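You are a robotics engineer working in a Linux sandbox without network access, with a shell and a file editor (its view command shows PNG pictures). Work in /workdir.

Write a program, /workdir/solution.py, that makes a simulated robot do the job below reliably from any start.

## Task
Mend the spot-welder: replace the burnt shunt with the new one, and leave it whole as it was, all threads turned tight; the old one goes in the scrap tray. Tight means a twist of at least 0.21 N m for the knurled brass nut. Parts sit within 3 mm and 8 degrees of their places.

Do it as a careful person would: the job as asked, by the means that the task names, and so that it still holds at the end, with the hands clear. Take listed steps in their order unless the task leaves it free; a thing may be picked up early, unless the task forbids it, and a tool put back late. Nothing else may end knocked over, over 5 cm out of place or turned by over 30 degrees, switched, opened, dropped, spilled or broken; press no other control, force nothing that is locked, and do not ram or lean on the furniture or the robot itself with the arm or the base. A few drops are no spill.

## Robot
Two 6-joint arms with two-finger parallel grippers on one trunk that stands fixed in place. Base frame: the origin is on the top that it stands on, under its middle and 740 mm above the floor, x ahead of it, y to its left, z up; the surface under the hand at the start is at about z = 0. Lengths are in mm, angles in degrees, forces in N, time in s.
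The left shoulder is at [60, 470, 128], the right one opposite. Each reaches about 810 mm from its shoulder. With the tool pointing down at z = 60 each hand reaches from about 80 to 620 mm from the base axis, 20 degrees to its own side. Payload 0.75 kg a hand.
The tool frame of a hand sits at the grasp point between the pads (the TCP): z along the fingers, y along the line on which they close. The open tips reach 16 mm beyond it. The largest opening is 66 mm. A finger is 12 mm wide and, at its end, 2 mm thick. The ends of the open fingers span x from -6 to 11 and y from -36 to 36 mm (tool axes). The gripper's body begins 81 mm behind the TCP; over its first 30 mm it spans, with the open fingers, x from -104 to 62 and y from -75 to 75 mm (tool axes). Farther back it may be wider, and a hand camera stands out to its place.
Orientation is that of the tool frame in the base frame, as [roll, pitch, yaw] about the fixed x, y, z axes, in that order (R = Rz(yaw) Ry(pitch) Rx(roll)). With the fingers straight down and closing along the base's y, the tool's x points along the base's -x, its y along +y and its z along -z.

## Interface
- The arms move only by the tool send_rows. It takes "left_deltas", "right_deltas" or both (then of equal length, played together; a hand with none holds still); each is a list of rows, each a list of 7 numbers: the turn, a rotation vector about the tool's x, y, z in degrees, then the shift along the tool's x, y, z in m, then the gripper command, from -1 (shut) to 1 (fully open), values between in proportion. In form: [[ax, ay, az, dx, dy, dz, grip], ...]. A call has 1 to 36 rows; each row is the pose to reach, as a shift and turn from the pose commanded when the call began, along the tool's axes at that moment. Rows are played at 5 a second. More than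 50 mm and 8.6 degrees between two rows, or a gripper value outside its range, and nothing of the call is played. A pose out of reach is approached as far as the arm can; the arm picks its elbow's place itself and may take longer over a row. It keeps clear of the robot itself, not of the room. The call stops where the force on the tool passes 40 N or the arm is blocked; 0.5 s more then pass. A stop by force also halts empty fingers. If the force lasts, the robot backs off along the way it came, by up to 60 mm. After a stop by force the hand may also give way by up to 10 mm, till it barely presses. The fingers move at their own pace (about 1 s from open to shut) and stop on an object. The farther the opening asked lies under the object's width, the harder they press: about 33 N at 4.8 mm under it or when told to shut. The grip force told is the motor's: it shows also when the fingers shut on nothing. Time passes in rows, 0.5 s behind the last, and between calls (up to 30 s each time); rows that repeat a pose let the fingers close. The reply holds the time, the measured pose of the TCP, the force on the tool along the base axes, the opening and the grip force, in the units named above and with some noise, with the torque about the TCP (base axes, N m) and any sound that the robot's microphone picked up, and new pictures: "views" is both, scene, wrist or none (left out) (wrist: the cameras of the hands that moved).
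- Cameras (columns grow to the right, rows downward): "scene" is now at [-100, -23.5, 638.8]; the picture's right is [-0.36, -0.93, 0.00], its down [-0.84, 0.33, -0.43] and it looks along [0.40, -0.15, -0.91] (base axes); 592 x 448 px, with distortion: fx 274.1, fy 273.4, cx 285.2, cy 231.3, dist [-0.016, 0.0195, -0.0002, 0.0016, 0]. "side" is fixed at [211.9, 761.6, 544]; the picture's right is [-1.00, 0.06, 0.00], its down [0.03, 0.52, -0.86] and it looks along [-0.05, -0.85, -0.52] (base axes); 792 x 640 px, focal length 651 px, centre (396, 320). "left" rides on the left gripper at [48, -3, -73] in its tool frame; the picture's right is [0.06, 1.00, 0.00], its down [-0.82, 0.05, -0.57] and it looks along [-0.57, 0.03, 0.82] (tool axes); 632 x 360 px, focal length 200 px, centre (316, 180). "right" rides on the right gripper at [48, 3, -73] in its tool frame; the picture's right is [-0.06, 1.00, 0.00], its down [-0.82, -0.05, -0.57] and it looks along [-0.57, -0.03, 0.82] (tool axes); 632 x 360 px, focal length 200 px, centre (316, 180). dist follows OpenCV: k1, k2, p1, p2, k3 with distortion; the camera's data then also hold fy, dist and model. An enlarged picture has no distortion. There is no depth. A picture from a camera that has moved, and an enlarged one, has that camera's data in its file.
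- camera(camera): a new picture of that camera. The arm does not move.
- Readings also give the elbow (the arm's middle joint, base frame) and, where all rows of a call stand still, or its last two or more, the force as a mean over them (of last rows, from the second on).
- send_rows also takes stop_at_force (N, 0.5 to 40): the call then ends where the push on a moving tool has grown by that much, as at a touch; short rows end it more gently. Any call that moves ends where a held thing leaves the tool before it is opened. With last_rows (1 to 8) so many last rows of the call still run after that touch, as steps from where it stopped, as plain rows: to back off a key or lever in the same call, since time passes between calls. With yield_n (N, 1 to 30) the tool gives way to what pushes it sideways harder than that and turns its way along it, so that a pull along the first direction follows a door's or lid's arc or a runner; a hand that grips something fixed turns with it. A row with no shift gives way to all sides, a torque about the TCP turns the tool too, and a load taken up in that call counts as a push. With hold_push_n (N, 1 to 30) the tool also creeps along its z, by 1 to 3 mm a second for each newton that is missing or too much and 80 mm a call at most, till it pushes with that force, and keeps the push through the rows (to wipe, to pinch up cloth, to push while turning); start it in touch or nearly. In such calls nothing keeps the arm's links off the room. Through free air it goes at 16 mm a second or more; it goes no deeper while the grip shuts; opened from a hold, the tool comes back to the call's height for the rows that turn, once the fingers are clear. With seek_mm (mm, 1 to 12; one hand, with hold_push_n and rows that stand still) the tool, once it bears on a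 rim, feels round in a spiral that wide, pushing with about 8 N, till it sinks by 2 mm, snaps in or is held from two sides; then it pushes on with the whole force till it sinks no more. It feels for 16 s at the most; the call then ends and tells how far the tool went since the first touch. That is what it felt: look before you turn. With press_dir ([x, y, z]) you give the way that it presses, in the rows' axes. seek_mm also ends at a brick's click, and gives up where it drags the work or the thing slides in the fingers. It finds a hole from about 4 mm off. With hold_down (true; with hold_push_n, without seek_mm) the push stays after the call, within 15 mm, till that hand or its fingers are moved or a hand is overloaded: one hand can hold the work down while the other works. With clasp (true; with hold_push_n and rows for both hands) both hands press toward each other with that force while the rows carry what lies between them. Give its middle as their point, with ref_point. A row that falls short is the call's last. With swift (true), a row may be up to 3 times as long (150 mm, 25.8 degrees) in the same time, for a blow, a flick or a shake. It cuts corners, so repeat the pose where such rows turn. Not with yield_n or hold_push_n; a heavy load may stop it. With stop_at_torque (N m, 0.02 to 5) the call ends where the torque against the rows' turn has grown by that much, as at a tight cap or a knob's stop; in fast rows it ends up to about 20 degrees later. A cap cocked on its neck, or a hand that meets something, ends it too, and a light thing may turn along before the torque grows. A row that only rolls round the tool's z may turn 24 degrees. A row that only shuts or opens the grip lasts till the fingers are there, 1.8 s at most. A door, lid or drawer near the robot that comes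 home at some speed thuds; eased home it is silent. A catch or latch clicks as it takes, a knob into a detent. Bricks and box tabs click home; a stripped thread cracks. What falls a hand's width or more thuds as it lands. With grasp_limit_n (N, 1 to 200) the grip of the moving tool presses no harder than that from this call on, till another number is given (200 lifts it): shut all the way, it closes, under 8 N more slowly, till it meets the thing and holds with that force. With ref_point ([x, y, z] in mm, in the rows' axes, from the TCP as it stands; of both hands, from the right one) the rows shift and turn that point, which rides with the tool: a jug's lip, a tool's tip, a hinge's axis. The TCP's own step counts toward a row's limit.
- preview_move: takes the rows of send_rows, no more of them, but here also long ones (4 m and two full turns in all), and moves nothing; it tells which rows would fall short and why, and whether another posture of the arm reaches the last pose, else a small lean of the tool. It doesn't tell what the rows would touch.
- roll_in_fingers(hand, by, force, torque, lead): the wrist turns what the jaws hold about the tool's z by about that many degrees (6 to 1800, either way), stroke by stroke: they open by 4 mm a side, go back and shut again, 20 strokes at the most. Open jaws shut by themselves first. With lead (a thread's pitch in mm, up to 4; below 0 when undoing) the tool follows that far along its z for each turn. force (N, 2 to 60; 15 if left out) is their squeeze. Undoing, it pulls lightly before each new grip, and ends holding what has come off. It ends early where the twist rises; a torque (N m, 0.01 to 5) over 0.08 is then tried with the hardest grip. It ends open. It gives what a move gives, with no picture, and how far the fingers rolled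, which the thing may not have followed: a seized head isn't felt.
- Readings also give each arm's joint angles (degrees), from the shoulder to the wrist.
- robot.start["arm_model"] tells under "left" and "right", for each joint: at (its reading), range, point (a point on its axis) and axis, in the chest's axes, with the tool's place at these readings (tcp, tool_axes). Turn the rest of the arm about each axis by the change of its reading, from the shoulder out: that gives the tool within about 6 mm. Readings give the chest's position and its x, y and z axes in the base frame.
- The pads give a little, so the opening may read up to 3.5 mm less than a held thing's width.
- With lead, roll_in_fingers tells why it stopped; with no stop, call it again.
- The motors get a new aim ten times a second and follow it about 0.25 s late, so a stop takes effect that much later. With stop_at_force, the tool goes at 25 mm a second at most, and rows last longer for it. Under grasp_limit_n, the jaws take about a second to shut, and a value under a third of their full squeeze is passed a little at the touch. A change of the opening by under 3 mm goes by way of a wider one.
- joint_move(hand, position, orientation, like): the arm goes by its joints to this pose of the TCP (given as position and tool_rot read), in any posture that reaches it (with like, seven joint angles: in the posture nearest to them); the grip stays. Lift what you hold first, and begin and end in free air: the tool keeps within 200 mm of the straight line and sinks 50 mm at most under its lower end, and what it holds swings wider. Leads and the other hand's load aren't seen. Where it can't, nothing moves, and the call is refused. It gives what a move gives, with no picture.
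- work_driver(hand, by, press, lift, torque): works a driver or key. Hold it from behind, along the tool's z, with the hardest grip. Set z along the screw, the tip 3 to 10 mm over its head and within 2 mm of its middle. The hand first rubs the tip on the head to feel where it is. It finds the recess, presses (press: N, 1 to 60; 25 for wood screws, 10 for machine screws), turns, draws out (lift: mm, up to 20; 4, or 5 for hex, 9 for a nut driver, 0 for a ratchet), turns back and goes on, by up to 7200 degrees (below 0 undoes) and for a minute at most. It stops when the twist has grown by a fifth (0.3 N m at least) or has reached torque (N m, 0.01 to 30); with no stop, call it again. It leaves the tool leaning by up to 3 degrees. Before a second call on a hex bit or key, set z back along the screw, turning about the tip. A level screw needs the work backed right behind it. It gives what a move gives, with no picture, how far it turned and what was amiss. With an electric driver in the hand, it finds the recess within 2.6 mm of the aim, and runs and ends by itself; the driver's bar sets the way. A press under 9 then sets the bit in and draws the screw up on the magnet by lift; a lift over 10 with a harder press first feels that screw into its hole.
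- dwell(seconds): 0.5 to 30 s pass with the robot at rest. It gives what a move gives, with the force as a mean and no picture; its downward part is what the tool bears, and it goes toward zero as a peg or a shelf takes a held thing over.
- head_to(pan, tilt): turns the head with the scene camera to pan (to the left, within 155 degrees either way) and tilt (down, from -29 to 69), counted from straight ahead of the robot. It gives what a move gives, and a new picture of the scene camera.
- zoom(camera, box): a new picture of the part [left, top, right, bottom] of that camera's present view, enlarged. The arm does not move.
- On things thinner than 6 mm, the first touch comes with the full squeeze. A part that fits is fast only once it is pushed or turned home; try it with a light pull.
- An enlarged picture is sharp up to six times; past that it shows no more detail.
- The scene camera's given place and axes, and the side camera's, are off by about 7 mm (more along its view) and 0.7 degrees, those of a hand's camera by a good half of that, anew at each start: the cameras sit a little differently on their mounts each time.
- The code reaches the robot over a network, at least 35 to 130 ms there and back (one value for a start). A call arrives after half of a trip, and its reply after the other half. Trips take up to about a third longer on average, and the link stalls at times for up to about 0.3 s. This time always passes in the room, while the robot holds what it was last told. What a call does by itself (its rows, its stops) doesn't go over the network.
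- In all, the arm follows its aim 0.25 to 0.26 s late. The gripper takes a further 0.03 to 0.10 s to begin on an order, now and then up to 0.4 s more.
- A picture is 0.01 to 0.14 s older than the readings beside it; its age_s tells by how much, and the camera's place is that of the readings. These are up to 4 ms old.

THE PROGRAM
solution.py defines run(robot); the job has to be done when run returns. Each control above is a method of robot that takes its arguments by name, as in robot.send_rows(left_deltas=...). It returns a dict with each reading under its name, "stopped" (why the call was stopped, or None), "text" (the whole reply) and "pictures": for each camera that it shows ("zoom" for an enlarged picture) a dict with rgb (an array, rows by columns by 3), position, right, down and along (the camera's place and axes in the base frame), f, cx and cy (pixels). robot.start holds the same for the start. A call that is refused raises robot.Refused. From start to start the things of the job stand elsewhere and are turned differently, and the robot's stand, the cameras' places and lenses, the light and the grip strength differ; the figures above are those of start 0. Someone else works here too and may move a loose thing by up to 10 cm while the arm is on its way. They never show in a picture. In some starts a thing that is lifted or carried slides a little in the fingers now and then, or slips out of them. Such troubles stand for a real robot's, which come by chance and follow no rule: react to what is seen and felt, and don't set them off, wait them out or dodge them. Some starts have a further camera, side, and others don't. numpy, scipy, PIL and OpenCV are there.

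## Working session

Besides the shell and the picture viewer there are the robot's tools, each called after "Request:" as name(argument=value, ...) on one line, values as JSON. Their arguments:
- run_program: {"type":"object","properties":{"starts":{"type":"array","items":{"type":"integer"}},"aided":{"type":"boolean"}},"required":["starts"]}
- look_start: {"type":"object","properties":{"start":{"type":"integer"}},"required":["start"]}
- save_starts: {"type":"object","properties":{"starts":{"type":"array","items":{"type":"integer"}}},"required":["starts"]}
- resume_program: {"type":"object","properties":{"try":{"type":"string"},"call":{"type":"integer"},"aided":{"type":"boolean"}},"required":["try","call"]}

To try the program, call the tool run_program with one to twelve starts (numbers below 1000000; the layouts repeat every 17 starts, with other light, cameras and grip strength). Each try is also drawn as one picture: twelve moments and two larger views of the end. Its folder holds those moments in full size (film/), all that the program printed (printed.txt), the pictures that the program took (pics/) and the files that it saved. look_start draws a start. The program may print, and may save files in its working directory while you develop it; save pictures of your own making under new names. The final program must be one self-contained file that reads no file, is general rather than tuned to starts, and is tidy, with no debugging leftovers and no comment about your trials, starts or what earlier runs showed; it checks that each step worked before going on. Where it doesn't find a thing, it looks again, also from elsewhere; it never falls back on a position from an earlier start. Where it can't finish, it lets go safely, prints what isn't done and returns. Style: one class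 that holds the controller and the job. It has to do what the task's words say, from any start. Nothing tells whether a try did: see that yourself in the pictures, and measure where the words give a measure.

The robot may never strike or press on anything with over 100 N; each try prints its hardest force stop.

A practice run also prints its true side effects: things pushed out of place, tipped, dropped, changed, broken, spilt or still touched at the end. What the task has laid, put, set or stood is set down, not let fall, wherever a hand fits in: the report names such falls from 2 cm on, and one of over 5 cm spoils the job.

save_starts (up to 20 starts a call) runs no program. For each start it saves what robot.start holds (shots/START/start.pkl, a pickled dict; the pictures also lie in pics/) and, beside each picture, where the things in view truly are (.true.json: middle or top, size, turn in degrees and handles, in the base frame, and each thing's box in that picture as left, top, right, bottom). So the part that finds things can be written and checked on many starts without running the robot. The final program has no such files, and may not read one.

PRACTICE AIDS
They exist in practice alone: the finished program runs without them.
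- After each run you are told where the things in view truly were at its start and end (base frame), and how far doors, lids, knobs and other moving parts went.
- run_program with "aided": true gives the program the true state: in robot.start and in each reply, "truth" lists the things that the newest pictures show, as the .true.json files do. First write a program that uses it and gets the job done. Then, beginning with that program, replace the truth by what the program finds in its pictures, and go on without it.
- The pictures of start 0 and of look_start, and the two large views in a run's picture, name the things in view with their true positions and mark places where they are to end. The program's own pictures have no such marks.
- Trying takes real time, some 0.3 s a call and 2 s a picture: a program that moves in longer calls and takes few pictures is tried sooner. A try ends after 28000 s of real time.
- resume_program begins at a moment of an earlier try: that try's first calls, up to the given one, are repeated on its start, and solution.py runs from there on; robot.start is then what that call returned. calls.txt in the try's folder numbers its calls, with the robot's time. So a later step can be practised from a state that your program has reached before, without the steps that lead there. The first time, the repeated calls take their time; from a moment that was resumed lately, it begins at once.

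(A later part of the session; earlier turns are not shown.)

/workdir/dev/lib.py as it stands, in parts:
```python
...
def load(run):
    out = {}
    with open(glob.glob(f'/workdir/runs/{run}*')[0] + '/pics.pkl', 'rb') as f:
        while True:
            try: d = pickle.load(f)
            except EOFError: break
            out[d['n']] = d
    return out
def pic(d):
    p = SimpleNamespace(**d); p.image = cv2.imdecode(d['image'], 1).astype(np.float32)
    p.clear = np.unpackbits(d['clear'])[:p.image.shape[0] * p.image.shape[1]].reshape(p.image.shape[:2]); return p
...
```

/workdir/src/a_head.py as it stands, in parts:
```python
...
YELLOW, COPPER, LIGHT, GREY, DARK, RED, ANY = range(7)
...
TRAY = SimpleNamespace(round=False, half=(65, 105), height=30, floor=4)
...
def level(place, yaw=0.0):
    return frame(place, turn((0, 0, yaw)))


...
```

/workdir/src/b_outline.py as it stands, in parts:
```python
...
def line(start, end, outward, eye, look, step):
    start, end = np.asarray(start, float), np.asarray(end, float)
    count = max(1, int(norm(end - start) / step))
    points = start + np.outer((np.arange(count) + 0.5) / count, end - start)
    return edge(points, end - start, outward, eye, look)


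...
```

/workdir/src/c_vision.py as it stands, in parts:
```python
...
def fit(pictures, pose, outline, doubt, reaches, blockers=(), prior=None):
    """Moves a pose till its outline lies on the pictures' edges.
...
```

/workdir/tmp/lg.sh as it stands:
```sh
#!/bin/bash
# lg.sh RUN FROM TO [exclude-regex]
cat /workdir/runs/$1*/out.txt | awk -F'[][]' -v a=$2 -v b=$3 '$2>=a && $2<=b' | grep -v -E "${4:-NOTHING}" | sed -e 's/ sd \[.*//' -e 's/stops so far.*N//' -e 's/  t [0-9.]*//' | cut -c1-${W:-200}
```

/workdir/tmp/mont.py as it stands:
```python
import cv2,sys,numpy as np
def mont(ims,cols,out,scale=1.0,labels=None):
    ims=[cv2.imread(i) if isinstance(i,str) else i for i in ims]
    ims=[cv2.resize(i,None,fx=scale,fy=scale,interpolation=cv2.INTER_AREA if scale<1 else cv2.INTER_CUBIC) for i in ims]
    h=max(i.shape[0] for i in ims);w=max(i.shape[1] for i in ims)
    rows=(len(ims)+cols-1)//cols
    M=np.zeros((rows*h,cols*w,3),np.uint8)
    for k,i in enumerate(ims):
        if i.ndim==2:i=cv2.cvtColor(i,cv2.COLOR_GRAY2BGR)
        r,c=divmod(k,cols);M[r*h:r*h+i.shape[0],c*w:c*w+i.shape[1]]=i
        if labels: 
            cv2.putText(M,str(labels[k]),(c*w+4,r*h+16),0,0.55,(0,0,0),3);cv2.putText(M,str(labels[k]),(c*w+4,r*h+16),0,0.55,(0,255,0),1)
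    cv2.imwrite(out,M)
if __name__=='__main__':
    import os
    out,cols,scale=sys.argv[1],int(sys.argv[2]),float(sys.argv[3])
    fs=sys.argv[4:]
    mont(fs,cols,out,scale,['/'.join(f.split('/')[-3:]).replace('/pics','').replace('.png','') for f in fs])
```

```bash
cd /workdir && W=190 tmp/lg.sh 016_start1 0 40 'fit .*sight| swing|settle' ; echo ....; W=230 tmp/lg.sh 016_start1 84 110 'fit .*sight'; echo; W=170 tmp/lg.sh 016_start8 340 400 'fit .*sight|settle'
```

```text
[0] truth new shunt [377.0, 236.0, 26.0] yaw -43.0 tilt 0 [0.0, 51.0]
[0] truth pressure collar [263.0, 5.0, 74.0] yaw -90.0 tilt 0 [68.0, 79.0]
[0] truth pressure collar [263.0, -125.0, 74.0] yaw -90.0 tilt 0 [68.0, 79.0]
[0] truth knurled brass nut [263.0, 5.0, 88.0] yaw -90.0 tilt 0 [79.0, 96.0]
[0] truth knurled brass nut [263.0, -125.0, 88.0] yaw -90.0 tilt 0 [79.0, 96.0]
[0] truth burnt shunt [263.0, -60.0, 88.0] yaw -90.0 tilt 0 [62.0, 113.0]
[0] truth scrap tray [303.0, -415.0, 15.0] yaw -90.0 tilt 0 [0.0, 30.0]
[4] fit 1 find_welder share 0.77 545 moved [-0.27 0.64 0.21 -3.26 5.04 7.33]
[6] fit 2 find_welder share 0.71 589 moved [-0.08 -0.77 -0.49 -0.77 0.19 0.62]
[8] fit 3 look_at share 0.51 90 moved [ 0.01 -0.01 0.98 -1.67 0.53 -0. ]
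[8] === look_at scrap tray True [ 40.46 -355.89 -0. ] 89.7
[8] === spot scrap tray True [ 40.46 -355.89 -0. ] 89.7
[10] fit 4 calibrate_mount share 0.98 84 moved [ 0.01 0.11 0.02 -0.06 0.09 -0.09]
[10] === calibrate_mount right True
[20] fit 15 look_at share 0.99 322 moved [ 0.02 -0.06 1.09 -0.15 0.16 0.02]
[20] === look_at new shunt True [113.85 297.16 0.02] 46.3
[20] === spot new shunt True [113.85 297.16 0.02] 46.3
[22] fit 16 calibrate_mount share 1.00 96 moved [ 0.21 -0.41 0.28 0.3 -0.17 0.18]
[22] === calibrate_mount left True
[29] >>> see_through lay_aside left nut
[31] L relax<set_grip [ -1.7 64.9 153.1] z [ 0.3 -0.5] F [-0.1, 2.9, 0.1] Tz 0.01 w 66.0 0.0 q6 63.6 
[32] L set_grip<hover_over [ -1.7 64.5 153. ] z [ 0.3 -0.6] F [-2.1, 2.5, 0.4] Tz -0.01 w 42.0 0.1 q6 63.6 
[37] fit 31 look_on_stud share 0.79 99 moved [-0.01 -0.09 0. 0.05 0.19 0.43]
[37] === look_on_stud left nut True [ 0.05 65.19 79.43] -0.3
[38] L urge<regrip [ 1.2 66.8 123.1] z [-0.3 0.5] F [0.6, -1.8, 1.1] Tz 0.06 w 42.0 0.1 q6 -161.3 
[40] L relax<set_grip [ 0.4 65.1 99.3] z [-0.5 0.1] F [2.1, -4.4, 1.5] Tz 0.04 w 42.0 0.0 q6 -161.5 
....
[84] L urge<regrip [ -0.9 67.4 104.2] z [0.3 0.9] F [-0.5, 0.3, -0.3] Tz 0.04 w 40.8 0.0 q6 -161.0 
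[85] L glide<settle [ -1.2 65.2 104.4] z [0.3 0.4] F [1.2, -2.6, 0.7] Tz -0.1 w 40.8 0.1 q6 -161.3 
[86] L glide<settle [ 0.6 66.1 103.6] z [0.8 0.5] F [0.0, 0.1, -0.7] Tz -0.12 w 40.8 0.1 q6 -160.8 
[87] L glide<settle [ 0.7 64.4 102.5] z [0.9 0. ] F [2.5, -5.2, 0.7] Tz 0.03 w 40.8 0.1 q6 -160.7 
[88] L relax<set_grip [ 0.2 65.7 102.6] z [0.7 0.3] F [-1.6, 2.9, -0.5] Tz -0.04 w 40.8 0.0 q6 -160.7 
[89] L set_grip<close_on [ 0.1 65.6 102.7] z [0.7 0.4] F [-2.0, 5.5, 0.1] Tz 0.01 w 28.9 32.7 q6 -160.7 
[90] truth knurled brass nut [263.0, 5.0, 97.0] yaw -22.0 tilt 1 [88.0, 106.0]
[90] L urge<unscrew [ -0.6 64.7 104.1] z [0.9 0.4] F [-1.1, 3.8, -2.5] Tz -0.06 w 28.9 32.9 q6 162.5 
[91] truth knurled brass nut [263.0, 6.0, 99.0] yaw -22.0 tilt 1 [90.0, 107.0]
[91] L glide<slide [ 0.1 65.1 105.8] z [-0.1 0. ] F [4.4, -10.7, -0.7] Tz 0.09 w 28.9 32.5 q6 161.8 
[92] L glide<slide [ -0.4 64.9 106.6] z [-0. -0.3] F [3.5, -8.3, -2.7] Tz -0.01 w 28.9 32.7 q6 161.7 
[93] truth knurled brass nut [263.0, 8.0, 102.0] yaw -22.0 tilt 1 [93.0, 111.0]
[93] L glide<slide [ -0.7 67.5 109. ] z [-0.1 0.5] F [-1.1, 3.4, -3.7] Tz 0.0 w 28.9 33.0 q6 161.7 
[94] truth knurled brass nut [263.0, 7.0, 106.0] yaw -22.0 tilt 1 [97.0, 115.0]
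[94] L glide<slide [ -0.2 66.1 113.2] z [0. 0.3] F [-2.0, 3.5, -3.3] Tz -0.06 w 28.9 33.0 q6 161.7 
[95] truth knurled brass nut [263.0, 7.0, 109.0] yaw -22.0 tilt 1 [100.0, 118.0]
[95] L glide<slide [ -0. 66. 116.3] z [0.1 0.3] F [-0.4, 0.2, -3.1] Tz 0.02 w 28.9 33.0 q6 161.7 
[96] truth knurled brass nut [263.0, 7.0, 110.0] yaw -22.0 tilt 1 [101.0, 118.0]
[96] L glide<slide [ -0.3 66.5 116.7] z [-0.1 0.4] F [2.4, -4.7, -2.3] Tz -0.03 w 28.9 32.9 q6 161.7 
[97] L glide<slide [ -0.4 66.8 117. ] z [-0.1 0.4] F [1.5, -3.2, -2.0] Tz 0.02 w 28.9 33.4 q6 161.7 
[98] fit 32 check_hold share 0.13 12 moved [ 0.21 -0.04 -0. 0.1 0.16 0.14]
[98] fit 33 check_hold share 0.71 66 moved [ 1.37 0.76 -0.01 0.38 1.81 3.87]
[98] === check_hold left True [-1.47 0.17 16.15] [-1.34 -1.64 0.27]
[98] === unscrew left nut True [ -0.78 68.38 100.86] 97.0
[99] === free_place left  [-114. 150. 0.]
[100] truth pressure collar [263.0, 4.0, 74.0] yaw -90.0 tilt 0 [68.0, 79.0]
[100] truth knurled brass nut [189.0, 112.0, 9.0] yaw -32.0 tilt 180 [0.0, 17.0]
[100] L glide<travel [ -0.9 68. 146.4] z [-0.3 0.9] F [-1.7, 1.4, -0.8] Tz 0.01 w 0.0 21.1 q6 161.7 stopped in row 7 (left hand): the held thing left the tool; the commanded pose is now the measured one stopped in row 7 (left hand
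[101] === free_place left  [-147. 195. 0.]
[102] L swing<travel [-146. 193.8 148.7] z [ 0.5 -0.1] F [0.6, -5.6, 0.9] Tz 0.11 w 0.0 20.5 q6 80.1 
[103] L glide<set_down [-147.7 196. 55.9] z [ 0.7 -0.1] F [-0.6, 1.5, 2.3] Tz 0.07 w 0.0 20.9 q6 79.9 
[104] !!! sight left False
[104] !!! check_hold left False
[104] !!! set_down left False
[105] L glide<travel [-149.4 196. 150.4] z [ 0. -0.4] F [-0.6, -0.8, -3.6] Tz -0.01 w 0.0 20.7 q6 78.8 
[106] L swing<travel [ 21.7 565.2 237. ] z [-0.7 -1.2] F [3.9, -1.5, 2.2] Tz 0.05 w 0.0 20.6 q6 -12.6 

[342] fit 92 look_on_stud share 0.88 207 moved [ 0.19 0.04 0.13 0.01 0.23 -0.08]
[342] === look_on_stud burnt shunt True [ 0.01 0.23 61.92] 0.5
[342] === find burnt shunt None [ 0.01 0.23 61.92] 0.5
[343] fit 93 look_at share 0.56 98 moved [ 0.03 0.01 0. -1.85 0.11 -0.02]
[343] === look_at scrap tray True [ 40.14 -356.38 -0.06] 89.9
[344] R swing<travel [ 1.2 -2.7 149.9] z [-0.2 19.7] F [3.4, 7.3, 1.3] Tz 0.0 w 65.9 0.0 q6 154.5 
[345] R relax<set_grip [ 1.2 -2.7 149.9] z [-0.2 19.7] F [0.8, 2.6, -0.7] Tz -0.02 w 65.9 0.1 q6 154.5 
[346] R set_grip<lift_off [ 0.3 -2.5 150.1] z [-0.4 19.8] F [2.1, 3.5, 0.7] Tz -0.04 w 42.9 0.0 q6 154.5 
[356] R relax<set_grip [ -0.1 -3.7 115.7] z [-0.4 19.4] F [1.0, 2.1, 0.7] Tz 0.04 w 42.9 0.0 q6 153.2 
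[357] R set_grip<close_on [ -0.3 -3.1 116. ] z [-0.4 19.5] F [-0.4, 0.0, -0.1] Tz 0.04 w 29.8 32.7 q6 153.2 
[358] truth burnt shunt [263.0, 89.0, 88.0] yaw -90.0 tilt 0 [62.0, 113.0]
[358] R glide<slide [ -0. -4.1 116.1] z [-0.2 19.5] F [4.8, 9.2, -2.2] Tz 0.03 w 29.8 32.0 q6 153.2 
[359] truth burnt shunt [263.0, 90.0, 93.0] yaw -90.0 tilt 0 [67.0, 119.0]
[359] R glide<slide [ -0.2 -3.6 121.5] z [-0.3 19.5] F [2.5, 6.7, -3.0] Tz 0.01 w 29.8 31.9 q6 153.3 
[360] truth burnt shunt [263.0, 89.0, 95.0] yaw -90.0 tilt 0 [70.0, 121.0]
[360] R glide<slide [ 0. -4.3 123.9] z [-0.5 19.3] F [-2.3, -3.0, -5.8] Tz -0.02 w 29.8 32.3 q6 153.3 
[361] truth burnt shunt [263.0, 91.0, 102.0] yaw -89.0 tilt 0 [76.0, 128.0]
[361] R glide<slide [ 0.2 -2.9 130.9] z [-0.4 19.7] F [2.3, 5.0, -1.6] Tz 0.01 w 29.8 32.3 q6 153.3 
[362] truth burnt shunt [263.0, 89.0, 103.0] yaw -89.0 tilt 0 [78.0, 129.0]
[362] R glide<slide [ 0.2 -4.1 131.7] z [-0.5 19.4] F [-0.9, -2.5, -6.2] Tz -0.01 w 29.8 31.6 q6 153.4 
[363] truth burnt shunt [263.0, 91.0, 111.0] yaw -89.0 tilt 0 [85.0, 137.0]
[363] R glide<slide [ 0. -2.6 139.4] z [-0.6 19.8] F [1.5, 2.0, -1.6] Tz 0.08 w 29.8 31.9 q6 153.6 
[364] truth burnt shunt [263.0, 89.0, 111.0] yaw -89.0 tilt 0 [86.0, 137.0]
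[364] R glide<slide [ -0.2 -4.1 140.3] z [-0.7 19.4] F [1.3, 1.6, -6.1] Tz -0.02 w 29.8 32.0 q6 153.7 
[365] truth burnt shunt [263.0, 89.0, 114.0] yaw -90.0 tilt 0 [89.0, 140.0]
[365] R glide<slide [ 0.1 -4.5 143.2] z [-0.5 19.3] F [-1.0, -2.3, -7.1] Tz -0.03 w 29.8 32.3 q6 153.8 
[366] truth burnt shunt [263.0, 90.0, 118.0] yaw -90.0 tilt 0 [93.0, 144.0]
[366] R glide<slide [ 0.1 -3.6 147.1] z [-0.6 19.6] F [2.0, 5.1, -2.1] Tz 0.08 w 29.8 31.7 q6 154.0 
[367] truth burnt shunt [262.0, 89.0, 120.0] yaw -89.0 tilt 0 [94.0, 146.0]
[367] R glide<slide [ -0.7 -4.9 148.7] z [-0.7 19.2] F [-2.3, -4.8, -6.5] Tz 0.03 w 29.8 31.8 q6 154.0 
[368] truth burnt shunt [262.0, 89.0, 125.0] yaw -90.0 tilt 0 [99.0, 151.0]
[368] R glide<slide [ -0.5 -4.4 153.6] z [-0.6 19.4] F [-0.3, -1.4, -2.9] Tz 0.12 w 29.8 31.7 q6 154.2 
[369] fit 98 check_hold share 1.00 110 moved [ 0.31 0. 0.35 -0.4 0.45 -0.2 ]
[369] fit 99 check_hold share 1.00 110 moved [ 0.35 0.02 0.35 -0.41 0.46 -0.22]
[369] === check_hold right True [-15.18 0.25 52.16] [ 15.16 -15.66 -88.98]
[369] === lift_off burnt shunt True [-0.81 -0.97 99.37] 0.7
[370] truth burnt shunt [306.0, -262.0, 116.0] yaw -1.0 tilt 3 [86.0, 145.0]
[370] R swing<travel [ 44.5 -353.7 145.6] z [-19.9 0.4] F [6.7, 3.4, -3.6] Tz -0.14 w 29.8 32.1 q6 30.1 
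[371] !!! sight right False
[372] fit 102 look_at share 0.96 64 moved [-0.05 -0.09 0.41 0.25 1.02 1.39]
[372] === look_at right scrap tray True [ 38.06 -355.35 1.33] 90.3
[373] truth burnt shunt [303.0, -264.0, 65.0] yaw 0.0 tilt 3 [36.0, 95.0]
[373] R glide<set_down [ 41.4 -355.3 95.1] z [-20. 0.4] F [0.6, 0.8, -1.4] Tz -0.05 w 29.8 32.1 q6 27.8 
[374] !!! sight right False
[375] fit 105 check_hold share 1.00 110 moved [-0.29 1.8 -0.07 -1.4 -0.24 -0.11]
[375] fit 106 check_hold share 0.99 107 moved [-0.31 2.11 -0.07 -1.4 -0.26 -0.08]
[375] === check_hold right True [-13.91 0.01 52.75] [ 13.95 -14.05 -89.01]
[376] truth burnt shunt [307.0, -266.0, 37.0] yaw -1.0 tilt 1 [11.0, 63.0]
[377] truth burnt shunt [306.0, -266.0, 34.0] yaw -1.0 tilt 1 [8.0, 61.0]
[377] R glide<slide [ 43.5 -356.4 64.3] z [-17.9 -0.1] F [-1.5, -0.9, -2.0] Tz -0.05 w 29.8 32.2 q6 28.2 
[378] truth burnt shunt [305.0, -265.0, 30.0] yaw 0.0 tilt 1 [4.0, 57.0]
[378] R glide<slide [ 42.3 -356.4 60.6] z [-17.6 0.1] F [3.3, 2.7, -3.7] Tz -0.01 w 29.8 32.6 q6 28.0 
[379] truth burnt shunt [306.0, -265.0, 30.0] yaw 0.0 tilt 0 [4.0, 55.0]
[379] R glide<slide [ 43.1 -356.2 59.6] z [-17.3 0.1] F [-1.7, -0.9, 1.6] Tz -0.07 w 29.8 32.3 q6 28.1 
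[380] R glide<slide [ 43.1 -356.2 59.4] z [-17.3 0.1] F [-1.9, -1.9, 3.8] Tz -0.12 w 29.8 31.7 q6 28.1 
[381] R glide<slide [ 43.1 -356.2 59.4] z [-17.3 0.1] F [-2.4, -1.4, 4.0] Tz -0.06 w 29.8 32.1 q6 28.0 
[381] === lower right True
[382] fit 107 check_hold share 1.00 104 moved [-0.02 0.13 0.03 0.12 -0.01 0.02]
[382] fit 108 check_hold share 1.00 104 moved [-0.03 0.16 0.03 0.13 -0.01 0.03]
[382] === check_hold right True [-14.02 -0. 52.69] [ 13.87 -13.93 -89.05]
[383] R relax<set_grip [ 43.2 -356.1 59.4] z [-17.3 0.1] F [0.7, 1.2, -4.4] Tz -0.02 w 29.8 32.6 q6 28.0 
[384] R set_grip<let_go [ 43. -356. 59.6] z [-17.3 0.1] F [3.6, 2.1, -2.4] Tz 0.02 w 42.0 0.1 q6 28.0 
[384] === set_down right True
[385] R glide<travel [ 44.1 -356.2 156. ] z [-16.6 0.4] F [0.7, -0.3, -3.6] Tz 0.07 w 42.0 0.1 q6 30.9 
[386] R swing<travel [ 14.2 -589.1 238.9] z [-0.1 1. ] F [4.4, -0.2, 2.3] Tz -0.12 w 42.0 0.0 q6 -9.0 
[387] fit 109 look_at share 0.44 77 moved [ 0.01 0. -0.09 -0.69 0.88 -0.01]
[387] !!! look_at scrap tray False [ 38.06 -355.35 1.33] 90.3
[387] !!! in_tray burnt shunt False [ 40.55 -356.18 4.97] 89.8
[387] !!! scrap burnt shunt False [ 40.55 -356.18 4.97] 89.8
[387] >>> find burnt shunt
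[389] fit 110 look_at share 1.00 152 moved [ 0.05 -0.08 0.65 0.49 0.77 0.02]
[389] === look_at burnt shunt True [-18.69 269.56 0.02] 118.5
[389] === spot burnt shunt True [-18.69 269.56 0.02] 118.5
[389] === find burnt shunt None [-18.69 269.56 0.02] 118.5
[390] fit 111 look_at share 0.44 78 moved [ 0.01 0.01 -0.08 -0.72 0.87 -0.01]
[390] !!! look_at scrap tray False [ 38.06 -355.35 1.33] 90.3
[390] >>> find scrap tray
[392] fit 112 look_at share 0.61 107 moved [ 0.02 -0.01 -0.37 -0.61 1.47 -0.02]
[392] === look_at scrap tray True [ 40.28 -356.44 -0.02] 90.0
[392] === spot scrap tray True [ 40.28 -356.44 -0.02] 90.0
[392] === find scrap tray None [ 40.28 -356.44 -0.02] 90.0
```

```bash
cd /workdir && W=150 tmp/lg.sh 016_start1 40 84 'fit .*sight|settle|relax|urge<regrip'; W=150 tmp/lg.sh 016_start8 300 342 'fit .*sight|settle|relax|urge<regrip'; grep '!!!' runs/016_start8/out.txt; python3 tmp/mont.py tmp/m.png 2 1.3 runs/016_start8/fit109* runs/016_start8/fit102* runs/016_start1/fit033* runs/016_start1/fit003*
```

```text
[41] L set_grip<close_on [-0.1 65.8 99. ] z [-0.7 0.2] F [0.7, -2.5, 0.0] Tz 0.03 w 28.2 32.9 q6 -161.5 
[42] truth knurled brass nut [263.0, 5.0, 89.0] yaw -127.0 tilt 0 [80.0, 97.0]
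[42] L urge<unscrew [-0.2 65.3 99.7] z [-0.5 0.2] F [-0.6, 0.4, -2.2] Tz -0.11 w 28.2 33.4 q6 161.8 
[44] L set_grip<let_go [ 0.6 65. 99.8] z [-0.2 0.1] F [0.9, -1.4, -0.4] Tz -0.02 w 40.2 0.0 q6 162.1 
[49] L set_grip<close_on [ -0. 65.1 100.3] z [-0.4 0. ] F [0.9, -1.3, 0.6] Tz -0.03 w 28.5 32.7 q6 -161.3 
[50] truth knurled brass nut [263.0, 5.0, 90.0] yaw -162.0 tilt 0 [81.0, 98.0]
[50] L urge<unscrew [ -0.3 64.5 100.8] z [-0.3 -0. ] F [-1.6, 2.2, -1.4] Tz -0.14 w 28.3 32.8 q6 162.0 
[52] L set_grip<let_go [ 0.4 64.5 100.8] z [-0.1 0. ] F [-1.1, 1.3, -0.5] Tz -0.01 w 40.4 0.0 q6 162.2 
[55] L set_grip<close_on [ -0. 65.2 100.2] z [-0.1 0.1] F [1.5, -0.6, 0.2] Tz -0.05 w 28.9 33.5 q6 -161.2 
[56] truth knurled brass nut [263.0, 5.0, 91.0] yaw 161.0 tilt 0 [82.0, 99.0]
[56] L urge<unscrew [ -0.3 64.4 100.7] z [-0.3 -0. ] F [-0.6, 2.3, -3.5] Tz -0.09 w 28.9 33.3 q6 162.1 
[57] truth knurled brass nut [263.0, 5.0, 91.0] yaw 162.0 tilt 0 [82.0, 99.0]
[58] L set_grip<let_go [ 0.5 64.5 101. ] z [-0.1 0. ] F [-1.6, 3.2, -1.3] Tz 0.1 w 40.9 0.1 q6 162.4 
[61] L set_grip<close_on [ 0.6 64.8 102. ] z [-0.2 -0. ] F [1.7, -3.2, 0.8] Tz -0.15 w 28.9 33.0 q6 -161.3 
[62] truth knurled brass nut [263.0, 5.0, 92.0] yaw 124.0 tilt 0 [83.0, 101.0]
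[62] L urge<unscrew [ -0.2 63.9 102.6] z [-0.1 -0.1] F [-0.6, 0.7, -7.5] Tz -0.08 w 28.9 32.9 q6 162.0 
[64] L set_grip<let_go [ 0.4 64.5 102.6] z [0.1 0. ] F [-2.2, 2.9, -1.6] Tz -0.06 w 40.9 0.1 q6 162.4 
[67] L set_grip<close_on [ 0.9 64.6 102.6] z [-0. -0.2] F [2.5, -8.0, 1.1] Tz 0.07 w 28.3 33.3 q6 -161.2 
[68] truth knurled brass nut [263.0, 5.0, 93.0] yaw 86.0 tilt 0 [85.0, 102.0]
[68] L urge<unscrew [ 0. 63.5 102.9] z [ 0.2 -0.3] F [1.0, -1.2, -5.9] Tz -0.1 w 28.3 32.6 q6 162.1 
[69] truth knurled brass nut [263.0, 5.0, 93.0] yaw 87.0 tilt 0 [85.0, 102.0]
[70] L set_grip<let_go [ 0.6 63.8 103. ] z [ 0.3 -0.3] F [-0.4, -2.4, -0.4] Tz 0.1 w 40.4 0.0 q6 162.5 
[73] L set_grip<close_on [ 1.2 63.9 103.9] z [ 0.4 -0.4] F [1.5, -4.3, 1.2] Tz -0.05 w 28.2 33.1 q6 -161.2 
[74] truth knurled brass nut [263.0, 5.0, 94.0] yaw 50.0 tilt 0 [86.0, 103.0]
[74] L urge<unscrew [ -0.1 62.9 104.7] z [ 0.6 -0.4] F [2.2, -3.3, -4.8] Tz -0.13 w 28.2 32.7 q6 162.7 
[75] truth knurled brass nut [263.0, 5.0, 94.0] yaw 51.0 tilt 0 [86.0, 103.0]
[76] L set_grip<let_go [ 0.5 62.9 104.5] z [ 0.8 -0.4] F [0.4, -1.7, -0.4] Tz 0.0 w 40.2 0.0 q6 162.8 
[80] L set_grip<close_on [ -0.4 65.6 104. ] z [0.4 0.4] F [-3.5, 7.0, -0.4] Tz 0.02 w 28.9 32.7 q6 -161.6 
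[81] truth knurled brass nut [263.0, 5.0, 95.0] yaw 15.0 tilt 2 [86.0, 105.0]
[81] L urge<unscrew [ -0.4 64.9 104. ] z [0.6 0.4] F [-0.4, 0.6, -2.0] Tz -0.07 w 28.8 32.9 q6 161.8 
[83] truth knurled brass nut [263.0, 5.0, 95.0] yaw 15.0 tilt 0 [86.0, 103.0]
[83] L set_grip<let_go [ -1. 66.5 104.1] z [0.4 0.8] F [-0.2, -0.1, -0.4] Tz 0.01 w 40.8 0.0 q6 162.2 
[304] R set_grip<close_on [ 0.2 -2.5 116.2] z [-0.6 20. ] F [0.4, 1.5, -0.2] Tz 0.0 w 29.8 31.4 q6 152.7 
[305] R glide<slide [ 0.7 -2.9 116.2] z [-0.4 19.9] F [3.7, 7.2, -3.4] Tz 0.0 w 29.8 31.7 q6 152.7 
[306] truth burnt shunt [262.0, 90.0, 88.0] yaw -90.0 tilt 0 [62.0, 114.0]
[306] R glide<slide [ -0.4 -2.6 116.4] z [-0.7 20.1] F [6.2, 11.1, -0.8] Tz 0.0 w 29.8 31.8 q6 152.7 
[306] !!! lift_off burnt shunt False [ 0. 0. 62.] 0.3
[306] !!! scrap burnt shunt False [ 0. 0. 62.] 0.3
[307] truth burnt shunt [262.0, 91.0, 88.0] yaw -90.0 tilt 0 [62.0, 113.0]
[308] R set_grip<let_go [ -0.3 -2.4 116.2] z [-0.5 20.3] F [0.8, 0.5, -1.9] Tz -0.02 w 42.0 0.0 q6 152.7 
[308] >>> find burnt shunt
[309] R glide<travel [ 0.2 -2.9 149.7] z [-0.5 20. ] F [-4.7, -10.7, -2.7] Tz 0.07 w 42.0 0.0 q6 153.7 
[310] R swing<travel [ 1.3 -3.5 150.4] z [-0.2 19.8] F [-1.5, -4.2, -1.5] Tz 0.09 w 42.0 0.0 q6 154.2 
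[312] R set_grip<find [ 0.7 -3.1 150.7] z [-0.4 19.9] F [-1.6, -4.6, -0.3] Tz 0.0 w 65.9 0.0 q6 154.2 
[315] fit 84 look_on_stud share 0.92 218 moved [ 0.17 0.17 0.14 -0.75 0.37 -0. ]
[315] === look_on_stud burnt shunt True [-0.75 0.37 62. ] 0.5
[315] === find burnt shunt None [-0.75 0.37 62. ] 0.5
[316] fit 85 look_at share 0.52 92 moved [ 0.03 0. -0.34 -0.29 1.38 -0.02]
[316] === look_at scrap tray True [ 40.03 -356.48 -0.05] 89.9
[317] R swing<travel [ 1.9 -3.4 151.1] z [ 0.1 19.8] F [-1.5, -2.5, -2.1] Tz 0.07 w 65.9 0.0 q6 154.6 
[319] R set_grip<lift_off [ 1.7 -2.3 152.4] z [-0. 20.] F [2.6, 3.6, 1.8] Tz 0.04 w 42.9 0.1 q6 154.6 
[331] truth burnt shunt [263.0, 91.0, 88.0] yaw -90.0 tilt 0 [62.0, 113.0]
[331] R set_grip<close_on [ 0.2 -2.6 115.9] z [-0.4 19.8] F [1.4, 2.5, 1.2] Tz -0.02 w 29.8 31.5 q6 153.1 
[332] R glide<slide [ 0.7 -2.7 115.9] z [-0.3 19.8] F [3.9, 8.4, -3.6] Tz -0.01 w 29.8 31.7 q6 153.0 
[333] R glide<slide [ 0.2 -3.1 116. ] z [-0.4 19.7] F [1.6, 4.8, -4.3] Tz -0.04 w 29.8 32.0 q6 153.1 
[333] !!! lift_off burnt shunt False [ 0. 0. 62.] 0.3
[333] !!! scrap burnt shunt False [ 0. 0. 62.] 0.3
[335] R set_grip<let_go [ 0.5 -3.1 116.1] z [-0.3 19.7] F [0.0, -0.1, -1.7] Tz 0.04 w 42.0 0.0 q6 153.1 
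[335] >>> find burnt shunt
[336] R glide<travel [ 1.2 -2.3 149.4] z [-0.1 19.7] F [-3.9, -7.0, -1.1] Tz 0.1 w 42.0 0.2 q6 154.0 
[337] R swing<travel [ 1.8 -3.2 149.3] z [-0.1 19.6] F [3.9, 5.2, 1.3] Tz 0.12 w 42.0 0.0 q6 154.5 
[339] R set_grip<find [ 1.1 -2.7 149.8] z [-0.2 19.8] F [2.2, 4.9, 1.4] Tz -0.06 w 65.9 0.1 q6 154.5 
[342] fit 92 look_on_stud share 0.88 207 moved [ 0.19 0.04 0.13 0.01 0.23 -0.08]
[342] === look_on_stud burnt shunt True [ 0.01 0.23 61.92] 0.5
[342] === find burnt shunt None [ 0.01 0.23 61.92] 0.5
[203] !!! sight right False
[242] !!! sight right False
[306] !!! lift_off burnt shunt False [ 0. 0. 62.] 0.3
[306] !!! scrap burnt shunt False [ 0. 0. 62.] 0.3
[333] !!! lift_off burnt shunt False [ 0. 0. 62.] 0.3
[333] !!! scrap burnt shunt False [ 0. 0. 62.] 0.3
[371] !!! sight right False
[374] !!! sight right False
[387] !!! look_at scrap tray False [ 38.06 -355.35 1.33] 90.3
[387] !!! in_tray burnt shunt False [ 40.55 -356.18 4.97] 89.8
[387] !!! scrap burnt shunt False [ 40.55 -356.18 4.97] 89.8
[390] !!! look_at scrap tray False [ 38.06 -355.35 1.33] 90.3
```

View /workdir/tmp/m.png

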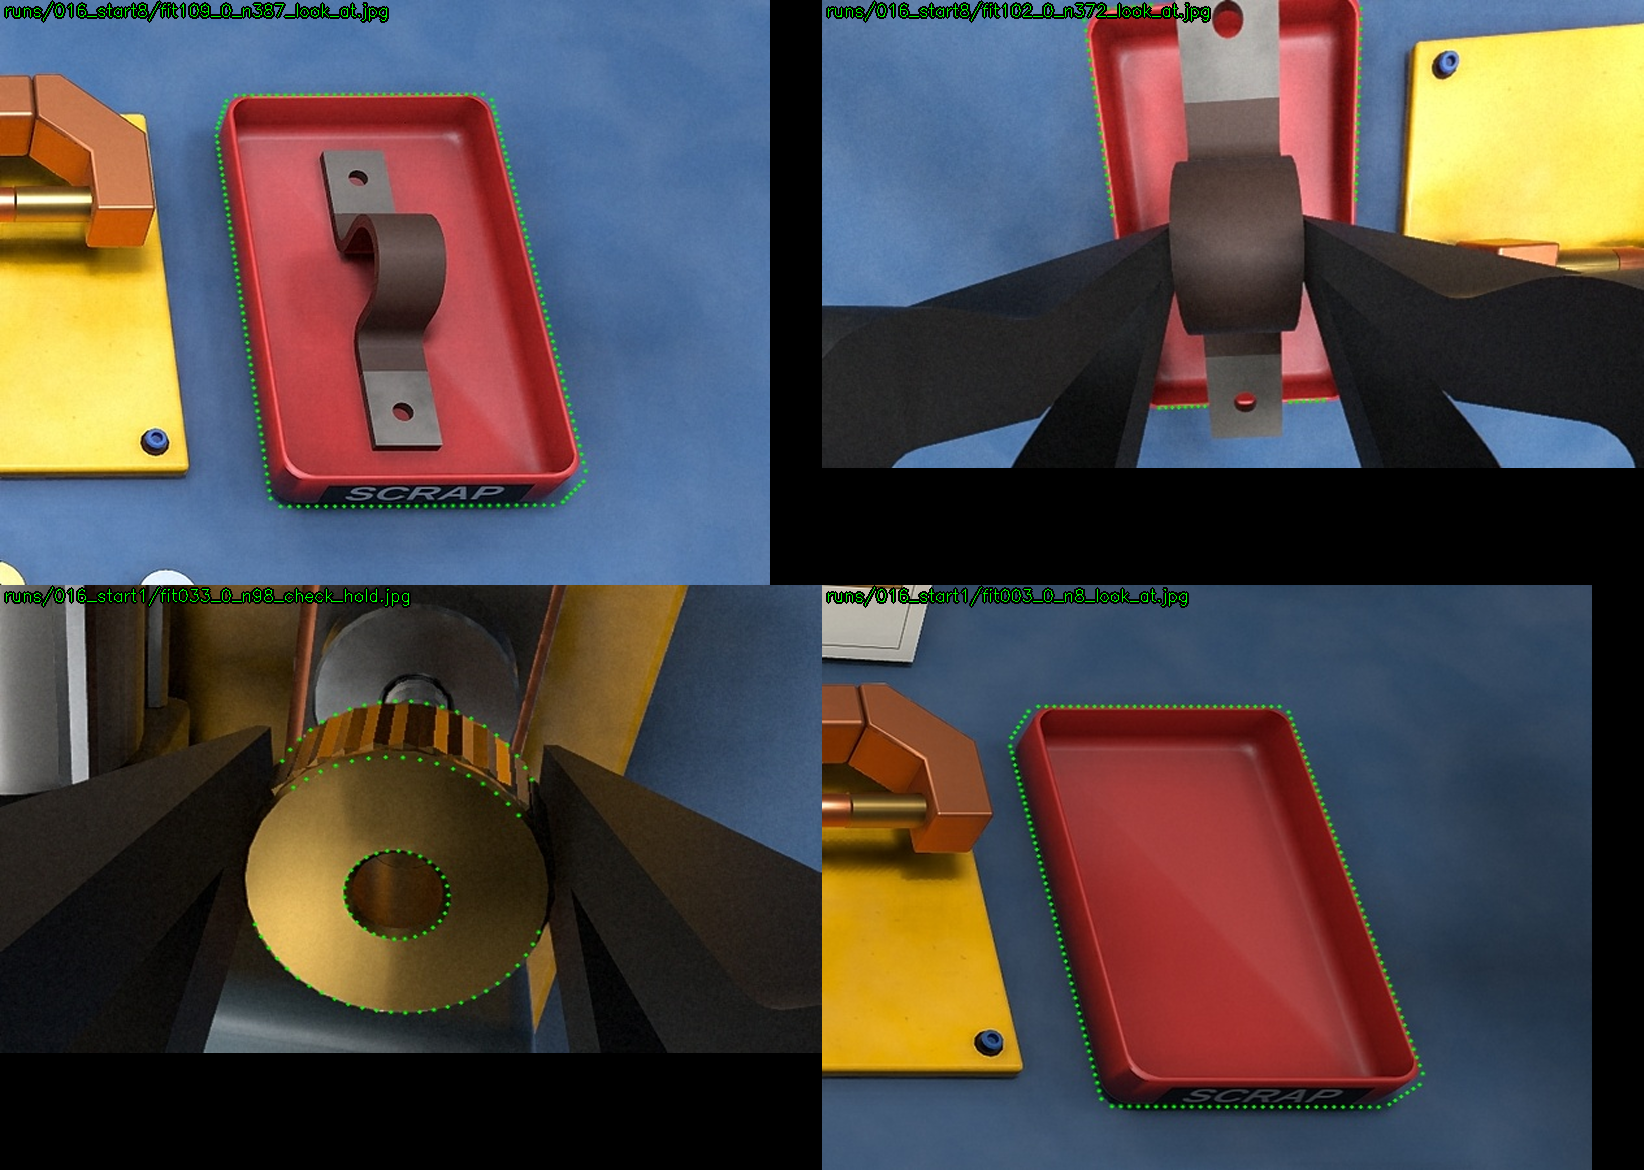

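```bash
cd /workdir && cat > tmp/a.py <<'E'
exec(open('/workdir/dev/lib.py').read())
P=[]
for s in (0,1,3,8,13,16):
    p=pic(load(f'015_start{s}/')[10]); P.append(p)
def mk(it,zt,ib,zb):
    def outline(eye):
        rows=[]
        for axis, side in itertools.product((0,1),(-1,1)):
            outward, along = side*np.eye(3)[axis], np.eye(3)[1-axis]*(TRAY.half[1-axis]-14)
            near = side*eye[axis] > TRAY.half[axis]
            mid = outward*(TRAY.half[axis]-(ib if near else it))+(0,0,zb if near else zt)
            rows.append(line(mid-along, mid+along, outward, eye, RED, 3.0))
        return np.vstack(rows)
    return outline
for a in [(0,30,2,2),(0.5,30,2,2),(0,30,1,3),(0,30,3,2),(0.5,30,1.5,3),(0,30,0.5,4),(1,30,2,2),(0.5,30,1,2),(0.5,30,3,3)]:
    R=[fit([p],p.welder@level((40,-355,0),90),mk(*a),[.1,.1,3,4,4,.1],(8,5,3,3)) for p in P]
    print(a,np.round([r.share for r in R],2),np.mean([(inv(p.welder)@r.pose)[:2,3] for p,r in zip(P,R)],0))
E
python3 tmp/a.py
```

```text
Traceback (most recent call last):
  File "/workdir/tmp/a.py", line 4, in <module>
    p=pic(load(f'015_start{s}/')[10]); P.append(p)
          ~~~~^^^^^^^^^^^^^^^^^^
  File "<string>", line 6, in load
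FileNotFoundError: [Errno 2] No such file or directory: '/workdir/runs/015_start0/film/pics.pkl'
```

```bash
cd /workdir && sed -i "s|glob.glob(f'/workdir/runs/{run}\*')\[0\]|sorted(glob.glob(f'/workdir/runs/{run}*'))[0]|" dev/lib.py && sed -i "s|start{s}/'|start{s}'|" tmp/a.py && python3 tmp/a.py
```

```text
(0, 30, 2, 2) [0.85 0.84 0.84 0.84 0.84 0.85] [  39.81 -355.38]
(0.5, 30, 2, 2) [0.85 0.84 0.84 0.84 0.84 0.85] [  40.26 -355.64]
(0, 30, 1, 3) [0.85 0.85 0.83 0.84 0.85 0.85] [  39.89 -355.64]
(0, 30, 3, 2) [0.85 0.84 0.83 0.85 0.84 0.84] [  39.77 -354.9 ]
(0.5, 30, 1.5, 3) [0.85 0.84 0.83 0.84 0.84 0.85] [  40.26 -355.67]
(0, 30, 0.5, 4) [0.85 0.84 0.82 0.84 0.85 0.85] [  39.9  -355.67]
(1, 30, 2, 2) [0.85 0.84 0.83 0.84 0.84 0.85] [  40.78 -355.53]
(0.5, 30, 1, 2) [0.85 0.85 0.83 0.84 0.85 0.84] [  40.38 -356.11]
(0.5, 30, 3, 3) [0.79 0.82 0.82 0.73 0.72 0.89] [  40.36 -355.32]
```

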